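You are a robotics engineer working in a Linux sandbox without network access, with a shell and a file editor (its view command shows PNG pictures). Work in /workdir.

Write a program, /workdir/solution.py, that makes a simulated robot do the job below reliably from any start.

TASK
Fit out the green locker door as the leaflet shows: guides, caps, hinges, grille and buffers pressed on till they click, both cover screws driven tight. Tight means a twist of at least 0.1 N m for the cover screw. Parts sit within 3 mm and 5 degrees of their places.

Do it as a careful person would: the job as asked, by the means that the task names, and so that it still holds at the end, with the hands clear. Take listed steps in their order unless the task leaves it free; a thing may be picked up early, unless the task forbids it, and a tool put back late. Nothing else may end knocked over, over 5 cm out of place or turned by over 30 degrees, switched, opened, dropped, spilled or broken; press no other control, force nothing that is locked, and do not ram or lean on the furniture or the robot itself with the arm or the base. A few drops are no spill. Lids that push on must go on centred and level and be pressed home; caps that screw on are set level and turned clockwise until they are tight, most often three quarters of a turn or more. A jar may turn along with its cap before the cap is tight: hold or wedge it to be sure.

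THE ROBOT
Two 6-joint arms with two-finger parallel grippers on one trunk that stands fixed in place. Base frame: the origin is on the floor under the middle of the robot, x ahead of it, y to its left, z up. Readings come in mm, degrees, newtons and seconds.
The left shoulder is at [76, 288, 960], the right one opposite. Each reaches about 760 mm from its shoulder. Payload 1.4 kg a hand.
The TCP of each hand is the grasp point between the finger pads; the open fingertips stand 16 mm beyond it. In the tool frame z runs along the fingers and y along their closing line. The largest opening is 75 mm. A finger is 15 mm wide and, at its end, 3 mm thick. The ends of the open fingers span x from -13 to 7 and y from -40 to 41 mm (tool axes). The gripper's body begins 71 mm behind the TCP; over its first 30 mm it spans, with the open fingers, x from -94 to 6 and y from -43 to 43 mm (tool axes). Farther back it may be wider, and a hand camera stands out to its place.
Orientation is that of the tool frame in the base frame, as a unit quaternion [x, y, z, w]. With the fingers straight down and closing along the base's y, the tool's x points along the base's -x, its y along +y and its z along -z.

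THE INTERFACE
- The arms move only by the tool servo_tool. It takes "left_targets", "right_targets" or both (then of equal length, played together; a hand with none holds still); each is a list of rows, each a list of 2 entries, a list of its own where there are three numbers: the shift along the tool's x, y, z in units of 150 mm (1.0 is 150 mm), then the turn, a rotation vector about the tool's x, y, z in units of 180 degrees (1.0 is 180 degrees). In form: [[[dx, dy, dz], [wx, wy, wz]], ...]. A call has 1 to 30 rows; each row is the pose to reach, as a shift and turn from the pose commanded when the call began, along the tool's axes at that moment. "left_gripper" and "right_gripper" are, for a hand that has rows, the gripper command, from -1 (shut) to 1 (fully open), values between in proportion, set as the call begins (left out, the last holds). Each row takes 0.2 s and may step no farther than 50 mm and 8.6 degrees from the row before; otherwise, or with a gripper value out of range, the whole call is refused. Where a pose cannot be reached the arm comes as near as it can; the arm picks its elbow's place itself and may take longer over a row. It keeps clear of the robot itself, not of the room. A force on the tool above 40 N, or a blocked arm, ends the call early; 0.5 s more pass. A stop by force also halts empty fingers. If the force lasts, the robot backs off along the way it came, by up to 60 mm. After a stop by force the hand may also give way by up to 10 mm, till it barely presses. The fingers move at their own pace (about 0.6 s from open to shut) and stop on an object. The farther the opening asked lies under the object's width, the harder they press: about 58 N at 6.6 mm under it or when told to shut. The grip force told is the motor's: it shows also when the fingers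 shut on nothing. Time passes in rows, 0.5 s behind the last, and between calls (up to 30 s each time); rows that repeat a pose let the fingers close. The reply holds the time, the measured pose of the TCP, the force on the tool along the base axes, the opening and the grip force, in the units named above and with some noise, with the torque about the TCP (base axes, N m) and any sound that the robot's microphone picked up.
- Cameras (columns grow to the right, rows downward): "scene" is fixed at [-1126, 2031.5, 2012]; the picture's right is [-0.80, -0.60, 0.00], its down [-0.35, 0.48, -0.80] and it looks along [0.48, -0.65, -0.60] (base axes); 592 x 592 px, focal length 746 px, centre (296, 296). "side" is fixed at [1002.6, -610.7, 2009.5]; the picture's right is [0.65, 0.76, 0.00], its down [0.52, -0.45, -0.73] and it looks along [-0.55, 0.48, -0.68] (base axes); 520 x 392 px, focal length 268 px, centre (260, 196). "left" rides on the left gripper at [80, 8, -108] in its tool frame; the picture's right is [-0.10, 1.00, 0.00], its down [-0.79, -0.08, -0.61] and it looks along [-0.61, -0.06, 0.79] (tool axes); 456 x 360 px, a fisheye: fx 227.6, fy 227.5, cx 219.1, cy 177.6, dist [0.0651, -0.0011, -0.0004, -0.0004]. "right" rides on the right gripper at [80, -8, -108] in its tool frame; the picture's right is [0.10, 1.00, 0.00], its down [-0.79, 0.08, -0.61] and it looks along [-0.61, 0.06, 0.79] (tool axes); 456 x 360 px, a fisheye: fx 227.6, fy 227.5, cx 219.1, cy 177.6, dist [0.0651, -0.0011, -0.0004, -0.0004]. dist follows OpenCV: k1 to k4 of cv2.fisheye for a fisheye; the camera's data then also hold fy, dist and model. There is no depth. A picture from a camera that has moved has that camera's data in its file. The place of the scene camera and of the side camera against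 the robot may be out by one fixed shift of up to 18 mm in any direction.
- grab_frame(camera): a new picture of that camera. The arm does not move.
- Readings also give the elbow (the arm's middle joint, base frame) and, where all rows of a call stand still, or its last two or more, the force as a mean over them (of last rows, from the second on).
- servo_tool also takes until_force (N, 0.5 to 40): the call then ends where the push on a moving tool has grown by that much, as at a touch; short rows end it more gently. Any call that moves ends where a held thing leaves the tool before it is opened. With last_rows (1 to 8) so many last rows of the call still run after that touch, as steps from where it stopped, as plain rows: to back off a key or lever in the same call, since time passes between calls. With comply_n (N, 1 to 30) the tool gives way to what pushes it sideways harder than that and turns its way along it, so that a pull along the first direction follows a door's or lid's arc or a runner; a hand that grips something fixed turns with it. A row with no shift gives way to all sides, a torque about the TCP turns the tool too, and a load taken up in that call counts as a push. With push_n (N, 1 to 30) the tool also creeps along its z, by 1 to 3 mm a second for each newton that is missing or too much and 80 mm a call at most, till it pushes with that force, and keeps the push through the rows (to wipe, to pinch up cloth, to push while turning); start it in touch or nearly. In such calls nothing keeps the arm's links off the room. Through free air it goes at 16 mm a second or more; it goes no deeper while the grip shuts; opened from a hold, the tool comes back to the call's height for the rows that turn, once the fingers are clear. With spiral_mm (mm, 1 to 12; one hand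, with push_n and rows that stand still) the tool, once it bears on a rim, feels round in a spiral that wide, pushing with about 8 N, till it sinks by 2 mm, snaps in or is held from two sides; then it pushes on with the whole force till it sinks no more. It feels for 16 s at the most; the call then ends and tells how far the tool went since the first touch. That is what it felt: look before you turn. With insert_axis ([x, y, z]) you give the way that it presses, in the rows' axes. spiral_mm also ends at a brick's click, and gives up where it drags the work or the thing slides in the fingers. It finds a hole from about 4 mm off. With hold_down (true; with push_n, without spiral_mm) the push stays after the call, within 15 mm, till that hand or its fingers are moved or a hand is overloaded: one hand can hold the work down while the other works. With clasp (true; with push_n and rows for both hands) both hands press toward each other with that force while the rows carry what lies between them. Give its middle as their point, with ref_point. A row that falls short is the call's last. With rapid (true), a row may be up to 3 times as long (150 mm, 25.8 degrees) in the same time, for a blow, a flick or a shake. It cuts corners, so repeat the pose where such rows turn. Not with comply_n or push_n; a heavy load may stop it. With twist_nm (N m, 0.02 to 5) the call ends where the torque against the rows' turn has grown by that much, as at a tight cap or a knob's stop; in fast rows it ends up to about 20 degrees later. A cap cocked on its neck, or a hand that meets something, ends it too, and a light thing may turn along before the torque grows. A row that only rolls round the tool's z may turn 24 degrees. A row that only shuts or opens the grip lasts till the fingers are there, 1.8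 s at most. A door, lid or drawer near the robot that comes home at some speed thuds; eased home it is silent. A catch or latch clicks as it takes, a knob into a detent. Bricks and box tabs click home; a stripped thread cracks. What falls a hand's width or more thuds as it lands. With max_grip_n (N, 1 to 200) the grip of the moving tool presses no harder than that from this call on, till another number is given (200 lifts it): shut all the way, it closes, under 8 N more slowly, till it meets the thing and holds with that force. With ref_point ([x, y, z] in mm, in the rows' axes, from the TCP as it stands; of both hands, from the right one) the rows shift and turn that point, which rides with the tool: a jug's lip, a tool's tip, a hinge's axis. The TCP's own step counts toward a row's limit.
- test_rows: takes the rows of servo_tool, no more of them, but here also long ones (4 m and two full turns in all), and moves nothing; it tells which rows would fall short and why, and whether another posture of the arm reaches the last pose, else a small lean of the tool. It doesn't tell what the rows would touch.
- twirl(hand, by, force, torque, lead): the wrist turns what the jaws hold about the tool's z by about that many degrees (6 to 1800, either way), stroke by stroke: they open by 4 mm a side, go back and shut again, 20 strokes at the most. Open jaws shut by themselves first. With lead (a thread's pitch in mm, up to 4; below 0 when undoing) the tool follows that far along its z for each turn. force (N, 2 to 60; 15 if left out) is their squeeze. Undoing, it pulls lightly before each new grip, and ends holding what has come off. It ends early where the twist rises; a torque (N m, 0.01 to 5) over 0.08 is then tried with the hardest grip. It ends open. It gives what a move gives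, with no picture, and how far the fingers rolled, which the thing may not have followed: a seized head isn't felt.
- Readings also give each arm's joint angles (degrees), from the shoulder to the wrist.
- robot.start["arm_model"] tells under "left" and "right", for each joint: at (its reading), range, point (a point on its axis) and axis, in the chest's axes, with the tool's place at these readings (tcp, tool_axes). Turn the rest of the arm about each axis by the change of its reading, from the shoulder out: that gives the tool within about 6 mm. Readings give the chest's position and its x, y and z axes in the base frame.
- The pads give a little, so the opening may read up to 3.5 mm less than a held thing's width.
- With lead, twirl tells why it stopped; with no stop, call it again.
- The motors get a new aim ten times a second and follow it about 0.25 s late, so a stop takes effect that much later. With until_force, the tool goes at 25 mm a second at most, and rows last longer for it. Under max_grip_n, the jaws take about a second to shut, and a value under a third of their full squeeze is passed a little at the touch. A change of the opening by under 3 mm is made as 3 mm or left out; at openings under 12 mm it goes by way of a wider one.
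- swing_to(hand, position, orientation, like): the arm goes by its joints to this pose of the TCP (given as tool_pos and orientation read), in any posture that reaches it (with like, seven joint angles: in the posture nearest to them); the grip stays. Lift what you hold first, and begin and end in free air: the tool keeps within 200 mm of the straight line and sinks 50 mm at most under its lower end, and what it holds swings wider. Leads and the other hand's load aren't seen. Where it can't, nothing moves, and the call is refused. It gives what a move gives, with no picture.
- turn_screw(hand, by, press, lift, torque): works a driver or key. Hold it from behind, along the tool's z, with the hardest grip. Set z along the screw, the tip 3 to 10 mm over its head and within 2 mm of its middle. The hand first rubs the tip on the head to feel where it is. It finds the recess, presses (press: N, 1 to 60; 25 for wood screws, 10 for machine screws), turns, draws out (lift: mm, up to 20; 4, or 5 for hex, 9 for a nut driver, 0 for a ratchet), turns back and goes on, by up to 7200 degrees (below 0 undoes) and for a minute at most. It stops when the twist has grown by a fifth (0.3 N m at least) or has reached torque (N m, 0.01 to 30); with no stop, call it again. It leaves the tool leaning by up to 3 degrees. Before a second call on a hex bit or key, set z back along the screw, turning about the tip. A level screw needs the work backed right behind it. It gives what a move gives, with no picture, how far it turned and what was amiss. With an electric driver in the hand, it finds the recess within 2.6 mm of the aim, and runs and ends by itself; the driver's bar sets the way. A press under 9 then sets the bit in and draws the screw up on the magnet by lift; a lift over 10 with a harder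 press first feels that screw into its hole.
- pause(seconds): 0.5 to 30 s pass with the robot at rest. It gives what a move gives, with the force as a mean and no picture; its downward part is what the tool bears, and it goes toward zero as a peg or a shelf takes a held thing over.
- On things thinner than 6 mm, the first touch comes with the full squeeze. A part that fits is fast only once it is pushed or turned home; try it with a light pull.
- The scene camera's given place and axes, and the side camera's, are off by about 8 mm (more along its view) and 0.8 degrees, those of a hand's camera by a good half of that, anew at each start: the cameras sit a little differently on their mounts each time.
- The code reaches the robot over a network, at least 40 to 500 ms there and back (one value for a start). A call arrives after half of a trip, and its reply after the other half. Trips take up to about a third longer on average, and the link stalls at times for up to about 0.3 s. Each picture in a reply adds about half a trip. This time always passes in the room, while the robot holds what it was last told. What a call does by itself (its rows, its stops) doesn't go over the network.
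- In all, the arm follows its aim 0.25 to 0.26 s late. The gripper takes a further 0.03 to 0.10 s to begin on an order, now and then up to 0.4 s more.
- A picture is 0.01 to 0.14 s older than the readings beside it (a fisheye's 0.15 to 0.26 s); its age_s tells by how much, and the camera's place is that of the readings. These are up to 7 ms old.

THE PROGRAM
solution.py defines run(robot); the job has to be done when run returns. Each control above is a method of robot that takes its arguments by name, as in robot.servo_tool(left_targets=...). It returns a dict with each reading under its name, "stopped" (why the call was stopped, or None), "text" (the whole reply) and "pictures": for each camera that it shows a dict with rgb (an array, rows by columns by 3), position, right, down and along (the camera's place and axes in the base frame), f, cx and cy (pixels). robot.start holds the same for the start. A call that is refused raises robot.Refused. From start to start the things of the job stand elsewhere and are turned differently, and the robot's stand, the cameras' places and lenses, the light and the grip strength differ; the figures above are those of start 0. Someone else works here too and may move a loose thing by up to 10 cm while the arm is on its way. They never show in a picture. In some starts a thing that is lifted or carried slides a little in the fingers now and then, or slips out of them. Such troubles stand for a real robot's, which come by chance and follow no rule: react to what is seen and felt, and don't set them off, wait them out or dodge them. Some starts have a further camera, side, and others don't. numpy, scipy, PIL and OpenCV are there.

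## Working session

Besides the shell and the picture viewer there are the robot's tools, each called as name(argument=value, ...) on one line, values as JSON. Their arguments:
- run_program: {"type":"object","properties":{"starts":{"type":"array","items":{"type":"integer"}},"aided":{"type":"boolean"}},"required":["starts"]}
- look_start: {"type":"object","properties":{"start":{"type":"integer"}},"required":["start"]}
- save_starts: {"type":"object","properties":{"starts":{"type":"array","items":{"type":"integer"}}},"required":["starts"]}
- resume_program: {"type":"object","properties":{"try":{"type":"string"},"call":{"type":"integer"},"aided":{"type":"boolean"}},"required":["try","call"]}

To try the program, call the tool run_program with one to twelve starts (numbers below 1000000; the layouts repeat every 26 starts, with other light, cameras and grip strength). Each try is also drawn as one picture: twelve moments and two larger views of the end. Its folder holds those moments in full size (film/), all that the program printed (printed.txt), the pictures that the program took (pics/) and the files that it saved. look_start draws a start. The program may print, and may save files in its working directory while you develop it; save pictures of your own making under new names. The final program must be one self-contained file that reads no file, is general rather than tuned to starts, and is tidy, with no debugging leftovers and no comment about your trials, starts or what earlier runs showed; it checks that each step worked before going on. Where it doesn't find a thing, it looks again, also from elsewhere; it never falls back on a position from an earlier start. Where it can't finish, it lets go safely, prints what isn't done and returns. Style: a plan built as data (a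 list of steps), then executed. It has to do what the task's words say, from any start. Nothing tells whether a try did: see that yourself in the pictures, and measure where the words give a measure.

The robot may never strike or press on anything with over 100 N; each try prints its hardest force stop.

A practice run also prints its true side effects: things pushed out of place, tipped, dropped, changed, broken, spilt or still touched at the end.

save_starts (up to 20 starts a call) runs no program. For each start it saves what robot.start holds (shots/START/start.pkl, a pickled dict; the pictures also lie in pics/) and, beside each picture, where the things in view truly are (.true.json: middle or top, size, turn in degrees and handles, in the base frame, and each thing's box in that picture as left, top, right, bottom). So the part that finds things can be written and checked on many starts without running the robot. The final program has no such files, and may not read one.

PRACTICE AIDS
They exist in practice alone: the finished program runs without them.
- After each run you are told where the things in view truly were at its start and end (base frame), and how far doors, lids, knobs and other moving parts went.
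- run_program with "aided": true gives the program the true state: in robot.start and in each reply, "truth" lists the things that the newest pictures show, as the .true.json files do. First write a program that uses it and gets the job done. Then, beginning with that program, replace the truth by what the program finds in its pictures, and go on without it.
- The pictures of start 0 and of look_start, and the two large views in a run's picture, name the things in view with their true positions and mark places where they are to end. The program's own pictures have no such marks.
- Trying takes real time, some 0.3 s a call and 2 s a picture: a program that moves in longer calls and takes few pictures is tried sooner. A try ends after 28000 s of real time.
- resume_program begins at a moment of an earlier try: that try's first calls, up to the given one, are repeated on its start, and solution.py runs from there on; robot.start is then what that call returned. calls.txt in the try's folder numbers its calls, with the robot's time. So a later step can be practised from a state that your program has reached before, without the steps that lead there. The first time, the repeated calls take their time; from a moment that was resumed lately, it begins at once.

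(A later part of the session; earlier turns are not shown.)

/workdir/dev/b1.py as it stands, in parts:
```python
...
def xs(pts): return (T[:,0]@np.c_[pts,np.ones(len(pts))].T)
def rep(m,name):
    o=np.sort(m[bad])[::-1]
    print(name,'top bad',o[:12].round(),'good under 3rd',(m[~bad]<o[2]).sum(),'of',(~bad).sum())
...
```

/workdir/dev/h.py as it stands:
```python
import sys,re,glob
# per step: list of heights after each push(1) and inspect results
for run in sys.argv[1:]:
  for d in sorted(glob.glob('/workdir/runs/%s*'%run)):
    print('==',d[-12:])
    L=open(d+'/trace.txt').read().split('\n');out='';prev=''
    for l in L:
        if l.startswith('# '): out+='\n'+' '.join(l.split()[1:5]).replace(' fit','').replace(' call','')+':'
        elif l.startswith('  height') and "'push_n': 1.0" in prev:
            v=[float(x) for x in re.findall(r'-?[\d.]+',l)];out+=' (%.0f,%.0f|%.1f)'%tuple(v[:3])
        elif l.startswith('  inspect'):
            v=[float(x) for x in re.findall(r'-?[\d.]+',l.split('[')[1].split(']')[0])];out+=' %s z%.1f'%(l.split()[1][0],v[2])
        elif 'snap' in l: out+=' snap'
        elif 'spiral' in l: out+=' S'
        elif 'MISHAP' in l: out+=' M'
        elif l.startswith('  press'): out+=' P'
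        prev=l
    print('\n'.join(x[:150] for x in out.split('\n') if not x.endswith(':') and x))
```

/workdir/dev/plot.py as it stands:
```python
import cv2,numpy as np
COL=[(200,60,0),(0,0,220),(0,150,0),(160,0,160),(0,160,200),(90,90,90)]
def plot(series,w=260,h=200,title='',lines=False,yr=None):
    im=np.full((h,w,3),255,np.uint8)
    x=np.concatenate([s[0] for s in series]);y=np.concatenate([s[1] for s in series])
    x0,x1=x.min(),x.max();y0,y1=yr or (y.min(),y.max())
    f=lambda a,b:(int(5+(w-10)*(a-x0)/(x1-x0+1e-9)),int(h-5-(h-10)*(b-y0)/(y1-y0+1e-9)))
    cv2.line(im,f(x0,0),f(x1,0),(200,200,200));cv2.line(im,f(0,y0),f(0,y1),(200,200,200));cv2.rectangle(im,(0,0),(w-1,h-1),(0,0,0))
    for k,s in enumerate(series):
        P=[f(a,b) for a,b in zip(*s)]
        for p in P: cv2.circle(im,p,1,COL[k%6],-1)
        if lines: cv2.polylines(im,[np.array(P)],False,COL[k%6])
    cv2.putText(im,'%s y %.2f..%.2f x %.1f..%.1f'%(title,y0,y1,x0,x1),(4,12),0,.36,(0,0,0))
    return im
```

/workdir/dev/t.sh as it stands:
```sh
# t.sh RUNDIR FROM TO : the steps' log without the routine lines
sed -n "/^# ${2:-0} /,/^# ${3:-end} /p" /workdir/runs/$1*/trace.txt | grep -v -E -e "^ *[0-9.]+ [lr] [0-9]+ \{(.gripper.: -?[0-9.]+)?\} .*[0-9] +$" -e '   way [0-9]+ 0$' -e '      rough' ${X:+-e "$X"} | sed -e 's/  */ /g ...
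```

```bash
cd /workdir/runs; grep -h "^found cover screw" 0[23]*/trace.txt | awk '{print $(NF-1)}' | tr '\n' ' '; cat ../dev/fq.py; cat ../dev/fp.py
```

```text
30/0.10/1.13 21/0.19/0.83 42/0.59/1.33 39/0.87/1.05 23/0.18/0.66 36/0.81/1.00 38/0.60/1.21 26/0.22/1.04 31/0.29/1.21 21/0.29/0.81 15/0.03/0.75 25/0.50/0.66 8/-0.05/0.65 23/0.64/0.83 40/0.59/1.40 25/0.10/1.01 40/0.61/1.30 39/0.81/1.03 65/0.63/1.31 64/0.63/1.42 57/0.55/1.13 59/0.55/1.16 64/0.66/1.25 64/0.54/1.35 65/0.48/1.43 62/0.51/1.34 62/0.61/1.21 61/0.60/1.31 72/0.64/1.57 72/0.58/1.51 65/0.55/1.37 67/0.61/1.35 64/0.67/1.23 64/0.52/1.35 58/0.63/1.05 69/0.68/1.46 23/0.23/0.96 70/0.60/1.46 62/0.62/1.48 60/0.51/1.42 51/0.44/1.27 42/0.64/1.37 69/0.72/1.32 55/0.37/1.17 48/0.41/0.99 40/0.21/1.13 42/0.73/1.37 55/0.42/1.14 69/0.68/1.15 51/0.39/1.12 54/0.99/1.20 45/1.08/1.50 47/0.33/1.07 70/1.38/1.66 78/0.87/1.56 from rs import *
import time
for r in sys.argv[1:]:
    f,V=rebuild(r);dbg.LOG=open('/tmp/fq%s.log'%r,'w');t=time.time()
    E=[Evidence(v,FURNITURE) for v in V];L=find_leaflet(E);[e.add(L.body) for e in E]
    P=list(find_parts(E,["screwdriver"] + [s.name for s in PLAN if s.action == "fit"],lambda s:[],plain=.5))
    print(r,'%.0fs'%(time.time()-t),L.pose[:2,3],len(P),' | '.join('%s %s %.2f'%(p.kind.name,p.centre.round(),p.merit) for p in P if p.merit<1.3 or p.kind.name=='hinge'),flush=True)
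from sv import *
import sys,time,os
for s in sys.argv[1:]:
    A,V,T=load(s)
    for a in A: a.cast=np.array([0,-.06,4.8],np.float32)
    dbg.LOG=open(f'/tmp/fp{s}.log','w')
    t=time.time();E=[Evidence(v,FURNITURE) for v in V];L=find_leaflet(E);[e.add(L.body) for e in E];dbg.log('leaflet',L.pose[:3,3],rotvec(L.pose));P=list(find_parts(E,NAMES[1:],lambda s:[],plain=.5));dt=time.time()-t
    pickle.dump([(p.kind.name,p.pose,p.score,p.merit) for p in P],open(f'/tmp/fp{s}.pkl','wb'))
    miss=list(NAMES[1:]);[miss.remove(p.kind.name) for p in P]
    msg=[]
    for t in T:
        c=[p for p in P if p.kind.name.split()[-1] in t[0].split()[-1]]
        if not c: continue
        p=min(c,key=lambda p:np.linalg.norm(p.centre-t[1]));m=carry(p.pose,p.kind.model.middle)
        d=np.linalg.norm(m-t[1]);tilt=angle_between(p.pose[:3,2],Z)
        if d>4 or abs(tilt-t[3])>12: msg.append('%s true %s tilt %d got %s tilt %d m%.2f'%(p.kind.name,t[1],t[3],m.round(),tilt,p.merit))
    print(s,'%.0fs'%dt,'missing',miss,'loose',[p.kind.name for p in P if not p.level],'minmerit %.2f'%min(p.merit for p in P),*msg,sep=' | ',flush=True)
    sheet(V,P,f'../v/fp{s}.png')
```

```bash
cd /workdir/runs; cat 02[3-9]*/trace.txt 03*/trace.txt | grep -E '^ *[0-9.]+ [lr] ' | sed -E 's/^.* gap [0-9.]+ [0-9.]+ //; s/-?[0-9]+\.?[0-9]*/#/g; s/(left|right)/H/g' | cut -c1-260 | sort | uniq -c | sort -rn | head -40
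```

```text
  16993  
     82  heard: snap
     70  the H tool went since the first touch: [#, #, #]
     31  H hand out of reach, approached as far as the arm can: row # (row #: joint # at its end (# is at the shoulder); short by # mm and # degrees)
     25 stopped in row # (H hand): the torque grew by the amount asked; the commanded pose is now the measured one 
     23  H hand out of reach, approached as far as the arm can: row # (row #: joint #, # at its end (# is at the shoulder); short by # mm and # degrees)
     14 stopped in row # (H hand): the force on the tool changed by as much as was asked; the commanded pose now l 
     13  H hand out of reach, approached as far as the arm can: row # (row #: the arm would meet the robot's body; short by # mm and # degrees)
     10 stopped in row # (H hand): the held thing H the tool; the commanded pose is now the measured one 
      9 stopped in row # (H hand): the force on the tool passed its limit at # N (the readings are from after the  
      9 stopped in row # (H hand): the force on the tool changed by as much as was asked; the commanded pose now li 
      7 stopped in row # (H hand): the force on the tool passed its limit at # N (the readings are from after the 
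      7 stopped in row # (H hand): the arm was blocked; the commanded pose is now the measured one 
      7 stopped in row # (H hand): it sank and bears again, or is held from two sides; the commanded pose is now t the H tool went since the first touch: [#, #, #]
      6 stopped in row # (H hand): the torque grew by the amount asked; the commanded pose is now the measured on 
      3 stopped in row # (H hand): it sank and bears again, or is held from two sides; the commanded pose is now th the H tool went since the first touch: [#, #, #]
      3 stopped in row # (H hand): it sank and bears again, or is held from two sides; the commanded pose is now  the H tool went since the first touch: [#, #, #]
      3  H hand out of reach, approached as far as the arm can: row # (row #: the arm is stretched; short by # mm and # degrees) | the H tool went since the first touch: [#, #, #]
      2 stopped in row # (H hand): it sank and bears again, or is held from two sides; the commanded pose is now t the H tool went since the first touch: [#, #, #] | heard: snap
      2  heard: thud
      1 stopped in row # (H hand): the force on the tool passed its limit at # N (the readings are from after the heard: snap
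      1 stopped in row # (H hand): the force on the tool passed its limit at # N (the readings are from after th the H tool went since the first touch: [#, #, #] | heard: pop
      1 stopped in row # (H hand): the force on the tool passed its limit at # N (the readings are from after th H hand out of reach, approached as far as the arm can: row # (row #: the arm would meet the robot's body; short by # mm and # degrees)
      1 stopped in row # (H hand): the arm was blocked (hand on something outside); the commanded pose is now the H hand out of reach, approached as far as the arm can: row # (row #: the arm would meet the robot's body; short by # mm and # degrees)
      1 stopped in row # (H hand): the arm was blocked (hand on something outside); the commanded pose is now the  
      1 stopped in row # (H hand): it sank and bears again, or is held from two sides; the commanded pose is now  the H tool went since the first touch: [#, #, #] | heard: snap
      1  heard: pop
      1  H hand out of reach, approached as far as the arm can: row #, #, #, #, # (row #: joint # at its end (# is at the shoulder); short by # mm and # degrees) | the H tool went since the first touch: [#, #, #]
      1  H hand out of reach, approached as far as the arm can: row # (row #: the arm is stretched; short by # mm and # degrees)
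```

```bash
cd /workdir/runs; grep -E "held thing|blocked|passed its limit|pop|thud" 02[3-9]*/trace.txt 03*/trace.txt | sed -E 's/  +/ /g; s/stopped in row [0-9]+ \([a-z]+ hand\)://; s/; the commanded.*//; s/\(the readings.*//; s/\/trace.txt//' | cut -c1-170; grep -h "out of reach" 02[7-9]*/trace.txt 03*/trace.txt | sed -E 's/.*\(row [0-9]+: //' | cut -c1-90 | sort | uniq -c | sort -rn | head -30
```

```text
024_start15: 174.3 l 1 {} [-140.5 248.2 25. ] F [ 4.6 -0.8 -3.1] Mz 0.04 gap 66.0 0.1 heard: thud
025_start12: 411.8 l 1 {} [-110.6 274.6 33.5] F [-0.6 1.7 13.4] Mz 0.31 gap 41.8 0.0  the force on the tool passed its limit at 44 N 
025_start12: MISHAP  the force on the tool passed its limit at 44 N 
025_start12: 422.8 l 1 {} [-110.5 275.2 32.5] F [-0.6 2.5 13.5] Mz 0.36 gap 41.8 0.1  the force on the tool passed its limit at 42 N 
025_start12: MISHAP  the force on the tool passed its limit at 42 N 
025_start15: 407.0 l 1 {} [ 8.8 401. 31.2] F [-1.3 -1.7 15.3] Mz 0.11 gap 69.7 0.0  the force on the tool passed its limit at 40 N 
025_start15: MISHAP  the force on the tool passed its limit at 40 N 
025_start15: 435.7 l 4 {'gripper': -1.0} [ 18.3 396.8 31.5] F [ 6.1 2.3 13.2] Mz -0.08 gap 60.5 0.2  the force on the tool passed its limit at 40 N 
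025_start15: MISHAP  the force on the tool passed its limit at 40 N 
025_start15: 460.4 l 3 {'gripper': 0.97} [ 34.5 404.5 22.4] F [2.5 2.4 5.3] Mz -0.04 gap 73.6 0.0  the force on the tool passed its limit at 40 N 
025_start15: MISHAP  the force on the tool passed its limit at 40 N 
025_start15:1547.8 r 4 {'gripper': -1.0} [ -47.6 -308.5 30.8] F [-2.5 3.8 14.7] Mz 0.53 gap 9.7 0.0  the force on the tool passed its limit at 40 N 
025_start15: MISHAP  the force on the tool passed its limit at 40 N 
025_start15:1563.5 r 4 {'gripper': -1.0} [ -45. -310. 30.3] F [2.5 2.9 6.1] Mz -0.01 gap 0.0 39.1  the force on the tool passed its limit at 40 N 
025_start15: MISHAP  the force on the tool passed its limit at 40 N 
025_start15:1624.1 r 4 {'gripper': -1.0} [ -58.9 -314.1 30.4] F [-4.7 3. 14.4] Mz 0.45 gap 7.6 0.1  the force on the tool passed its limit at 40 N 
025_start15: MISHAP  the force on the tool passed its limit at 40 N 
025_start4: 159.9 r 4 {'gripper': -1.0} [ 131.9 -358.8 20.8] F [ 2.5 -0.8 4. ] Mz -0.21 gap 0.0 0.0  the force on the tool passed its limit at 40 N 
025_start4: MISHAP  the force on the tool passed its limit at 40 N 
027_start4:3169.4 r 12 {} [-158.7 86.4 39.1] F [-0.9 -0.4 1.6] Mz -0.03 gap 0.0 42.3  the held thing left the tool
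027_start4: MISHAP  the held thing left the tool
027_start7:2243.4 l 6 {} [-160.7 91.1 31.7] F [ 1.2 0.2 -1.1] Mz -0.03 gap 25.8 50.2  the held thing left the tool
027_start7: MISHAP  the held thing left the tool
027_start8: 247.6 l 25 {} [-51.8 27. 44.8] F [-12. 8.5 -1. ] Mz 0.06 gap 49.4 59.1 heard: thud
027_start9:2256.9 r 6 {} [-161.9 17.4 30.7] F [-3.7 -3.7 -0.9] Mz 0.02 gap 25.8 50.9  the held thing left the tool
027_start9: MISHAP  the held thing left the tool
027_start9:2331.7 r 6 {} [-160.8 21.2 31.8] F [ 0.2 0.5 -0.7] Mz -0.04 gap 25.5 50.8  the held thing left the tool
027_start9: MISHAP  the held thing left the tool
027_start9:2357.8 r 6 {} [-162.3 14.9 33.6] F [ 0.8 0.4 -2.1] Mz -0.01 gap 25.5 51.2  the held thing left the tool
027_start9: MISHAP  the held thing left the tool
027_start9:2382.9 r 6 {} [-162. 13.8 34.4] F [-0.3 0.7 -1.9] Mz 0.01 gap 25.5 51.2  the held thing left the tool
027_start9: MISHAP  the held thing left the tool
027_start9:2408.7 r 6 {} [-161.9 15. 32.4] F [ 3. 2.4 -1.9] Mz 0.0 gap 25.5 51.1  the held thing left the tool
027_start9: MISHAP  the held thing left the tool
027_start9:2457.8 r 6 {} [-161.1 18.7 32.7] F [ 0.4 0.4 -1.4] Mz 0.02 gap 25.5 50.4  the held thing left the tool
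027_start9: MISHAP  the held thing left the tool
027_start9:2485.1 r 6 {} [-159.8 18.7 34.8] F [-0.5 0.4 1.4] Mz 0.02 gap 0.0 37.0  the held thing left the tool
027_start9: MISHAP  the held thing left the tool
032_start97:2944.7 r 7 {} [ 79.4 13.3 -27. ] F [ 0.4 -6.4 5. ] Mz -0.01 gap 55.9 0.1  the force on the tool passed its limit at 77 N 
032_start97: MISHAP  the force on the tool passed its limit at 77 N 
032_start97:2946.5 r 12 {} [77. 12.6 -9.1] F [-8.2 -1.9 -3.8] Mz 0.02 gap 55.9 0.0  the force on the tool passed its limit at 40 N 
032_start97:2949.5 r 7 {} [78.4 12.9 52. ] F [0.8 0.3 3. ] Mz -0.06 gap 55.9 0.1  the arm was blocked
032_start97: MISHAP  the arm was blocked
032_start97:2951.3 r 2 {} [83.5 14.3 61.2] F [-0.1 -0.8 2.2] Mz -0.04 gap 55.9 0.0  the arm was blocked
032_start97:2981.8 r 6 {'push_n': 5.0} [74.4 -0.3 39.3] F [-1.3 -0.1 0.6] Mz 0.02 gap 25.9 0.0  the arm was blocked (hand on something outside)
032_start97: MISHAP  the arm was blocked (hand on something outside)
032_start97:3116.3 r 2 {} [61.6 6.1 33.8] F [-2.7 -2.1 -1.9] Mz 0.01 gap 26.2 0.0  the arm was blocked
032_start97: MISHAP  the arm was blocked
032_start97:3171.0 r 11 {} [46.7 7.7 93.9] F [-6.3 -1.1 -2.9] Mz -0.04 gap 52.0 0.0  the arm was blocked
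032_start97: MISHAP  the arm was blocked
032_start97:3240.6 r 29 {'gripper': 1.0} [ 29.6 -166.3 138.8] F [-0.9 -0.4 0.1] Mz 0.01 gap 75.0 0.0  the arm was blocked
032_start97: MISHAP  the arm was blocked
032_start97:3292.5 r 27 {'gripper': 1.0} [ 29. -165.2 135. ] F [-0.3 -0.6 1.3] Mz -0.01 gap 75.0 0.0  the arm was blocked
032_start97: MISHAP  the arm was blocked
032_start97:3383.6 r 2 {} [37.8 11.2 36.8] F [7.8 0.4 2.9] Mz -0.04 gap 43.2 0.1  the force on the tool passed its limit at 40 N 
032_start97: MISHAP  the force on the tool passed its limit at 40 N 
032_start97:3542.2 r 19 {} [-121.9 -475.3 0.8] F [-0.5 -0.6 -3. ] Mz 0.02 gap 74.5 0.1  the force on the tool passed its limit at 44 N 
032_start97: MISHAP  the force on the tool passed its limit at 44 N 
032_start97:3614.0 r 19 {} [ -71.9 -390.2 49.5] F [-7.2 4.1 -5.5] Mz 0.0 gap 74.5 0.0  the arm was blocked (hand on something outside)
032_start97: MISHAP  the arm was blocked (hand on something outside)
032_start97:3643.5 r 15 {} [-389.1 -375.6 232.4] F [-1.2 0.6 -1.9] Mz -0.01 gap 74.5 0.0  the arm was blocked
032_start97: MISHAP  the arm was blocked
032_start97:3707.2 r 24 {} [ 92. 20.5 184.9] F [-13.4 -3.6 -0.7] Mz -0.02 gap 0.0 37.7  the held thing left the tool
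032_start97: MISHAP  the held thing left the tool
032_start97:4159.3 l 8 {'push_n': 30.0} [ 73.5 103.9 18.9] F [-7.7 5.4 10.6] Mz -0.01 gap 0.0 0.0  the force on the tool passed its limit at 42 N 
032_start97: MISHAP  the force on the tool passed its limit at 42 N 
032_start97:4721.1 l 8 {'push_n': 30.0} [-98.7 104.1 22.3] F [-7.4 -0.3 5.9] Mz 0.03 gap 12.8 54.2  the force on the tool passed its limit at 46 N 
032_start97: MISHAP  the force on the tool passed its limit at 46 N 
032_start97:4745.5 l 8 {'push_n': 30.0} [-96.6 104.4 20.4] F [-5.9 -0.6 6.1] Mz -0.02 gap 12.8 54.9  the force on the tool passed its limit at 43 N 
032_start97: MISHAP  the force on the tool passed its limit at 43 N 
032_start97:4769.3 l 8 {'push_n': 30.0} [-93.8 103.9 17.8] F [-7.8 0.5 6.9] Mz -0.04 gap 12.8 54.9  the force on the tool passed its limit at 42 N 
032_start97: MISHAP  the force on the tool passed its limit at 42 N 
032_start97:5055.0 r 8 {'push_n': 20.0} [ -97.5 -104.5 20.6] F [-12. -1.3 11.5] Mz 0.01 gap 12.9 55.1  the force on the tool passed its limit at 47 N 
032_start97: MISHAP  the force on the tool passed its limit at 47 N 
032_start97:5066.2 r 24 {} [ -63. -108.2 100. ] F [-9. 1.9 0.3] Mz -0.07 gap 12.8 55.0 heard: pop
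032_start97:5998.7 r 10 {'push_n': 8.0, 'spiral_mm': 8} [-67.8 -95.1 31.1] F [ 0.5 0.6 -1.7] Mz 0.1 gap 10.3 54.5  the force on the tool passed its limit at 99 N 
      4 joint 6 at its end (1 is at the shoulder); short by 5.0 mm and 2.0 degrees)
      4 joint 6 at its end (1 is at the shoulder); short by 4.0 mm and 1.0 degrees)
      3 the arm would meet the robot's body; short by 4.0 mm and 0.0 degrees)
      3 joint 6 at its end (1 is at the shoulder); short by 5.0 mm and 1.0 degrees)
      3 joint 6 at its end (1 is at the shoulder); short by 4.0 mm and 2.0 degrees)
      3 joint 3, 4 at its end (1 is at the shoulder); short by 41.0 mm and 7.0 degrees)
      3 joint 3, 4 at its end (1 is at the shoulder); short by 14.0 mm and 0.0 degrees)
      2 the arm would meet the robot's body; short by 5.0 mm and 1.0 degrees)
      2 the arm would meet the robot's body; short by 4.0 mm and 1.0 degrees)
      2 the arm would meet the robot's body; short by 3.0 mm and 0.0 degrees)
      2 joint 3, 4 at its end (1 is at the shoulder); short by 15.0 mm and 0.0 degrees)
      2 joint 3, 4 at its end (1 is at the shoulder); short by 13.0 mm and 0.0 degrees)
      1 the arm would meet the robot's body; short by 5.0 mm and 0.0 degrees)
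      1 the arm would meet the robot's body; short by 4.0 mm and 2.0 degrees)
      1 the arm would meet the robot's body; short by 36.0 mm and 7.0 degrees)
      1 the arm would meet the robot's body; short by 25.0 mm and 5.0 degrees)
      1 the arm would meet the robot's body; short by 11.0 mm and 0.0 degrees)
      1 the arm would meet the robot's body; short by 10.0 mm and 3.0 degrees)
      1 the arm is stretched; short by 2.0 mm and 3.0 degrees)
      1 joint 6 at its end (1 is at the shoulder); short by 8.0 mm and 1.0 degrees)
      1 joint 6 at its end (1 is at the shoulder); short by 6.0 mm and 1.0 degrees)
      1 joint 6 at its end (1 is at the shoulder); short by 4.0 mm and 5.0 degrees)
      1 joint 6 at its end (1 is at the shoulder); short by 21.0 mm and 5.0 degrees)
      1 joint 6 at its end (1 is at the shoulder); short by 2.0 mm and 6.0 degrees)
      1 joint 3, 4 at its end (1 is at the shoulder); short by 9.0 mm and 0.0 degrees)
      1 joint 3, 4 at its end (1 is at the shoulder); short by 7.0 mm and 1.0 degrees)
      1 joint 3, 4 at its end (1 is at the shoulder); short by 5.0 mm and 1.0 degrees)
      1 joint 3, 4 at its end (1 is at the shoulder); short by 5.0 mm and 0.0 degrees)
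      1 joint 3, 4 at its end (1 is at the shoulder); short by 47.0 mm and 4.0 degrees)
      1 joint 3, 4 at its end (1 is at the shoulder); short by 44.0 mm and 7.0 degrees)
```

```bash
cd /workdir; X='eased|^    [a-z ]* \[' W=125 sh dev/t.sh 032_start97 21 22 | head -50; X='eased|^    [a-z ]* \[' W=125 sh dev/t.sh 032_start79 21 22 | head -70
```

```text
# 21 fit buffer call 2082 real 4109 cpu 572
 fetch 5.1 [133.6 -150.5 6.8] r p2 pad4 pitch45 sl0
 look [-0.7 0.6 0.3 0.1 -0.1 -0. ] ok 0.56
 recheck True 28/0.80/1.42 [-0.4 0. -0. 0. 0. 0.9] 25/0.78/1.22 p167
 deliver None [-151.7 95.5 6.9]
 look [3.1 -2.8 -0.3 -0.2 0.1 -0.2] ok 0.60
 inhand False 19/0.63/1.29 [1.3 -0.2 0.9 0.4 -0.8 -0.2] 20/0.65/1.34 [1.9 -0.4 0.8 3.9 2.8 -0.3] p168
4664.7 r 7 {2.0} [-166.1 92. 14.4] F [-3.8 -6.9 6.7] g17.6 
 fetch 1.8 [-160.6 86.9 6.7] l p1 pad3 pitch-34 sl0
 look [0.3 1.2 0.9 0.1 -0.2 -0.2] ok 0.77
 recheck True 40/1.09/2.01 [-2.1 -1. 0. 0. 0. 0.5] 34/1.08/1.55 p169
4691.5 l 4 {1.5} [-169.6 79.1 17.2] F [-4.2 5.3 6.6] g29.8 
 deliver 0 [-92. 103. 2.8]
 look [1.2 0.6 -0.4 -0. 0. 0.3] ok 0.69
 inhand False 8/-0.03/1.15 [0. -0. -0.6 0. -0.1 -0. ] 9/-0.04/1.12 [2.3 0.8 -0.1 2. -7.6 0.2] p170
4717.1 l 10 {5.0} [-100. 103.8 24.2] F [-3.7 -2.2 4.8] g12.8 
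 height [3.1 1.2 0.7 0.6 -1.2 0.8]
4719.6 l 8 {20.0} [-98.5 104.7 20.3] F [-16.1 1.3 20.4] g12.8 
 height [5. 2.4 -3. 1.4 -2.5 1.6]
4721.1 l 8 {30.0} [-98.7 104.1 22.3] F [-7.4 -0.3 5.9] g12.8 the force on the tool passed its limit at 46 N (the readings are
 MISHAP the force on the tool passed its limit at 46 N (the readings are from after the stop); the commanded pose is now the 
 deliver 0 [-92. 103. 2.8]
 look [-0.1 0.4 -0.8 -0. 0.1 0.2] ok 0.68
 inhand False 17/0.35/1.33 [0.4 -0.1 0.7 1.1 -1.5 -0.1] 17/0.32/1.32 [0.3 -0. 0.9 1.3 -2.7 0.2] p171
4741.4 l 10 {5.0} [-99.5 103.6 22.2] F [-5.3 0.7 9.3] g12.8 
 height [3.7 0.2 -0.7 -0.4 -2.1 1.1]
4743.9 l 8 {20.0} [-97.9 104.9 19.5] F [-17.5 2.1 21.5] g12.8 
 height [5.9 2. -3.1 0.7 -3.5 1.7]
4745.5 l 8 {30.0} [-96.6 104.4 20.4] F [-5.9 -0.6 6.1] g12.8 the force on the tool passed its limit at 43 N (the readings are
 MISHAP the force on the tool passed its limit at 43 N (the readings are from after the stop); the commanded pose is now the 
 deliver 0 [-92. 103. 2.8]
 look [-0.2 -0.3 0. -0.1 0. 0.1] ok 0.66
 inhand False 14/0.26/1.15 [-0.5 0.1 1.4 0.1 1.7 0.1] 14/0.19/1.20 [-6.6 0.1 1.6 0.1 9.4 -0. ] p172
4765.3 l 10 {5.0} [-97.8 103.1 21.8] F [-6.7 4.7 9.2] g12.8 
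 height [4.8 0.1 0.2 0.2 0. 1.8]
4767.7 l 8 {20.0} [-95.6 104.3 18.6] F [-14.3 0.2 19.7] g12.8 
 height [7.6 1.9 -2.7 1.5 -1.8 2.5]
4769.3 l 8 {30.0} [-93.8 103.9 17.8] F [-7.8 0.5 6.9] g12.8 the force on the tool passed its limit at 42 N (the readings are 
 MISHAP the force on the tool passed its limit at 42 N (the readings are from after the stop); the commanded pose is now the 
 deliver 0 [-92. 103. 2.8]
 look [0.2 -0.5 0.2 -0.1 -0.1 0.2] ok 0.67
 inhand False 12/0.39/1.30 [-0.2 -0.2 2.1 -0.6 0.6 0. ] 13/0.33/1.66 [-5.6 -0. 2.2 -1. 7.7 0.2] p173
 MISHAP the buffer sits badly in the fingers
 deliver None None
 any place 1.2
 look [-1. -0.9 0.3 -0.1 0.2 0.1] ok 0.66
 inhand False 16/0.23/2.16 [-0.1 0.3 0.3 1.2 0.6 -0. ] 15/0.20/2.01 [-0. 3.1 0.4 4. 0.7 0.1] p174
4803.2 l 7 {2.0} [-128.9 313.3 16.8] F [-4.6 -0.6 5.8] g12.8 
 fetch 0.5 [-129.1 303.2 11.1] l p1 pad1 pitch14 sl0

# 21 fit buffer call 1410 real 2676 cpu 409
 fetch 3.8 [82.5 -252.1 6.7] r p0 pad3 pitch40 sl0
 look [0.6 0.7 1.3 -0.1 -0.2 -0. ] ok 0.67
 recheck True 46/1.08/1.73 [-0.5 0.3 -0. -0. -0. 0.5] 29/0.55/1.52 p109
2697.4 r 4 {1.5} [75.4 -247.7 17. ] F [0.2 -0.4 6.4] g31.7 
 deliver None [-161.4 -115.5 0.2]
 look [0. -1. 0.2 0. -0.1 0.2] ok 0.71
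 inhand False 15/0.74/1.15 [0.2 -0.1 -0.1 -0.6 0.9 0.4] 16/0.74/1.22 [0.1 0.2 -3.2 1.4 2.1 0.6] p110
2715.5 r 7 {2.0} [-166.7 -114.8 19.6] F [-0.8 -1. 5.6] g10.6 
 fetch 0.5 [-159.5 -118.6 11.1] l p1 pad1 pitch10 sl0
 look [-0. -0.2 -0.8 0. 0. -0. ] ok 0.58
 recheck True 32/0.99/1.27 [-1.9 0.3 -0.1 -0. 0. -0. ] 25/0.61/1.30 p111
 deliver 0 [-92. 103. 2.8]
 look [-1.4 0.7 -0. 0. 0. 0. ] ok 0.72
 inhand True 7/0.49/0.53 [2.3 0.1 0.5 -0.1 -0.7 -0.1] 12/0.57/1.18 [5.4 0.2 -1.3 2.6 1.7 1.2] p112
2758.7 l 10 {5.0} [-98.9 103.6 31.1] F [1.4 -1.3 7.8] g10.6 
 height [-1.3 0.5 5.5 2.2 1.8 0.7]
2760.9 l 8 {20.0} [-99.3 103.6 29.4] F [1. 0. 21.] g10.6 
 height [-1.8 0.5 3.8 2.2 1.9 0.4]
2762.2 l 4 {1.0} [-98.9 103.4 30.7] F [-0.2 -0.5 2.1] g10.6 
 height [-1.3 0.3 5.1 2. 1.8 0.4]
 look [0. 0.2 0.9 -0. -0.1 -0.1] ok 0.70
 height [-1.2 0.5 6. 2. 1.8 0.3]
 look [-0.3 0.1 -0.5 0. 0. 0. ] ok 0.74
 inhand False 6/0.55/0.42 [0.1 -0. -0. 0.2 -0.5 -0. ] 6/0.56/0.46 [0.9 -0.2 -0.8 -0. -0.6 0.9] p113
2773.3 l 10 {5.0} [-97.9 104.2 31.1] F [1.1 0. 7.9] g10.6 
 height [0.5 0.3 5.7 0.4 -0.5 0.3]
2775.4 l 8 {20.0} [-98.8 103.4 29.4] F [-5.9 2.2 21.2] g10.6 
 height [-0.4 -0.7 3.9 0.1 -0.3 0.2]
2776.8 l 4 {1.0} [-98.2 103.2 30.9] F [-1.5 1.8 1.2] g10.6 
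 height [0.2 -0.9 5.4 -0. -0.5 0.2]
 look [0.5 1.5 0.5 -0. 0. 0.2] ok 0.74
 height [0.7 0.6 6. -0.1 -0.4 0.4]
 look [-0.4 0.2 -0.3 0. 0.1 -0. ] ok 0.71
 inhand False 12/0.57/1.13 [-0.1 0.1 -0.1 0.2 0.6 0.2] 12/0.58/1.14 [0.3 0.1 -0.6 0.6 0.8 0.6] p114
2784.7 l 10 {5.0} [-98.1 103.8 31. ] F [-4. 1.9 8.1] g10.6 
 height [-0.3 -0. 5.3 0.7 1.3 0.1]
2786.9 l 8 {20.0} [-98.4 103.9 29.3] F [0.1 -0.3 21.7] g10.6 
2803.7 l 10 {20.0, spiral_mm: 4} [-99.4 102.7 29.5] F [-4.7 3.1 10.7] g10.6 the left tool went since the first touch: [0.0, 0
 height [-1.3 -1.6 4. -0.4 0.5 -0.9]
2805.1 l 4 {1.0} [-99. 102.7 30.5] F [-4.5 2. 3.8] g10.6 
 height [-0.9 -1.6 4.9 -0.3 0.5 -0.9]
 look [0.9 1.3 1. 0. -0.1 0.1] ok 0.72
 height [0.1 -0.2 5.9 -0.3 0.4 -0.8]
 look [-0.4 -0.2 -1. 0. 0.1 0.1] ok 0.72
 inhand False 9/0.54/0.84 [-0. 0.1 -0.1 -0. 0.7 0.1] 10/0.56/0.87 [0.3 0.1 -0.5 0.3 0.9 -0.6] p115
2812.9 l 10 {5.0} [-95.1 103.4 22.1] F [-0.3 -0.2 6.9] g12.8 
 height [3.1 -0.2 -3.6 0.8 1.1 0.7]
2815.1 l 8 {20.0} [-95.6 103.7 19.5] F [1. -0.4 20.9] g12.8 heard: snap
2816.4 l 4 {1.0} [-94.9 103.4 20.7] F [1.5 0.1 2.9] g12.8 
 look [-0.8 -0.2 -0. -0. 0.1 -0.1] ok 0.73
 inspect True True 23/0.59/1.05 [-0.1 -0.1 0. 0.1 -0.2 0. ] 23/0.55/1.06 [-2.8 0.4 3.3 0. -2.1 0. ] p116
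# 22 fit buffer call 1495 real 2828 cpu 426
```

```bash
cd /workdir/dev; cat >> b1.py <<'E'
for pts,r in (([(85,0,-115),(-44,0,-166),(-76,28,-85),(-76,-28,-85)],[18,28,20,20]),([(85,0,-115),(-44,0,-166),(-60,0,-85)],[18,28,42])):
    m=(xs(pts)-r).min(1);rep(m,'spheres')
E
python b1.py | tail -2; cd ..; python dev/h.py 032 | cut -c1-130 | grep -E "==|rod|cover|stiff"
```

```text
spheres top bad [176. 169. 168. 168. 168. 168. 167. 167. 166. 166. 165. 164.] good under 3rd 172 of 624
spheres top bad [178. 178. 177. 176. 176. 175. 174. 173. 172. 172. 171. 171.] good under 3rd 234 of 624
== /032_start78
5 rod guide: snap T z-0.0
6 rod guide: (0,2|2.5) T z0.5 snap T z-0.1
7 latch rod: (-0,-0|-1.1) T z-0.0
8 latch rod: (0,-2|-3.0) T z0.1
10 lock cover: (0,-0|2.7) T z-0.1
11 cover screw: M (4,1|2.1) T z-0.4
12 cover screw: (-1,2|2.4) T z0.0
13 drive cover screw: M
18 stiffener: (-0,1|0.7) T z-0.1
== /032_start79
5 rod guide: (1,-9|3.2) snap T z-0.2
6 rod guide: M snap T z-0.1
7 latch rod: M (-0,-0|-1.9) T z0.2
8 latch rod: (-0,-1|-1.1) T z0.2
10 lock cover: (-1,-0|-1.9) T z-0.3
11 cover screw: M (4,1|6.9) (-0,-0|-2.0) T z-0.5
12 cover screw: (1,-2|4.4) (1,-2|-0.2) T z-0.4
18 stiffener: (0,-1|-0.8) T z0.2
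== /032_start97
5 rod guide: (2,-10|2.4) F z0.9 F z1.1 F z0.1 snap T z-0.1
6 rod guide: M snap T z-0.1
7 latch rod: M (1,-2|8.7) F z0.2 F z1.0 F z2.1 (-0,0|0.7) T z0.5
8 latch rod: (1,3|1.6) T z0.2
10 lock cover: (1,1|2.4) F z0.1 F z1.9 F z2.3 (0,2|2.9) F z0.3 F z1.6 F z1.9 (-0,1|-1.9) T z-0.2
11 cover screw: M (1,1|-0.9) T z-0.5
14 drive cover screw: M (1,-1|-1.4) T z-0.4 M
18 stiffener: M (-1,4|3.8) T z0.0
== /032_start99
5 rod guide: (-0,-2|3.9) snap T z-0.3
6 rod guide: (-0,6|3.5) snap T z-0.3
7 latch rod: (1,0|1.1) T z0.2
8 latch rod: M (0,2|4.4) T z0.4
10 lock cover: (1,0|-1.0) T z-0.1
11 cover screw: (5,1|4.2) (1,1|-1.9) T z-0.5
12 cover screw: M M M
14 drive cover screw: M
18 stiffener: (-0,1|-0.4) T z-0.1
```

```bash
cd /workdir; grep -h MISHAP runs/032_start7[89]/trace.txt | cut -c1-90; for r in 78 79; do grep -B8 MISHAP runs/032_start$r/trace.txt | grep -E "recheck|inhand|fetch|heads|MISHAP|stroke" | cut -c1-150; done
```

```text
  MISHAP the cover screw sits badly in the fingers
  MISHAP the fingers did not meet what they were shut on
  MISHAP the push cap does not lie as it did
  MISHAP the buffer does not lie as it did
  MISHAP the dead bolt does not lie as it did
  MISHAP the rod guide does not lie as it did
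  MISHAP the latch rod does not lie as it did
  MISHAP the cover screw sits badly in the fingers
  MISHAP the buffer does not lie as it did
  inhand False 6/0.78/1.18 [ 0.2 -0.2 -0.1  0.8  0.6  0.5] 6/0.81/1.20 [-0.1  0.3 -0.6  2.3  1.6  1.3]
  MISHAP the cover screw sits badly in the fingers
  MISHAP the fingers did not meet what they were shut on
 fetch 3.2 [ 156.7 -246.1   -4.6] r p0 pad4 pitch44 sl0
  recheck False 33/0.97/1.79 [ 0.9 -1.2  0.1  0.  -0.   0.2] 42/0.93/1.89
  MISHAP the push cap does not lie as it did
 fetch 4.3 [  75.  -197.3    6.6] r p0 pad4 pitch30 sl0
  recheck False 18/0.69/0.90 [ 0.5  0.3  0.1  0.  -0.   1.4] 31/1.10/1.17
  MISHAP the buffer does not lie as it did
 fetch 0.8 [-58.2 -25.5  15.7] l p0 pad3 pitch14 sl0
  recheck False 21/0.94/0.47 [-0.7  0.3  0.8  0.8  2.3 -0.5] 8/0.44/0.07 4/0.27/-0.01 1/0.17/-0.04
  MISHAP the dead bolt does not lie as it did
 fetch 5.1 [-68.7 451.2  -4. ] l p0 pad4 pitch0 sl0
  recheck False -35/-1.72/0.14 [0.6 0.4 0.  0.  0.  0.4] -36/-1.72/0.10
  MISHAP the rod guide does not lie as it did
 fetch 0.5 [ 10.2 344.3  14.1] l p3 pad1 pitch14 sl0
  recheck False 202/1.57/1.87 [-1.8  0.4 -0.1  0.   0.   0.2] 232/1.73/1.95
  MISHAP the latch rod does not lie as it did
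  inhand False 12/1.14/1.60 [-0.5  0.2 -0.3  0.  -0.1  0.1] 12/1.14/1.55 [-1.2  0.4 -0.9  0.7  1.7  0.7]
  MISHAP the cover screw sits badly in the fingers
 fetch 4.3 [ 140.3 -289.5    6.8] r p0 pad4 pitch41 sl0
  recheck False 36/0.59/1.79 [ 1.9 -0.3  0.2  0.  -0.   0.2] 47/1.01/1.92
  MISHAP the buffer does not lie as it did
```

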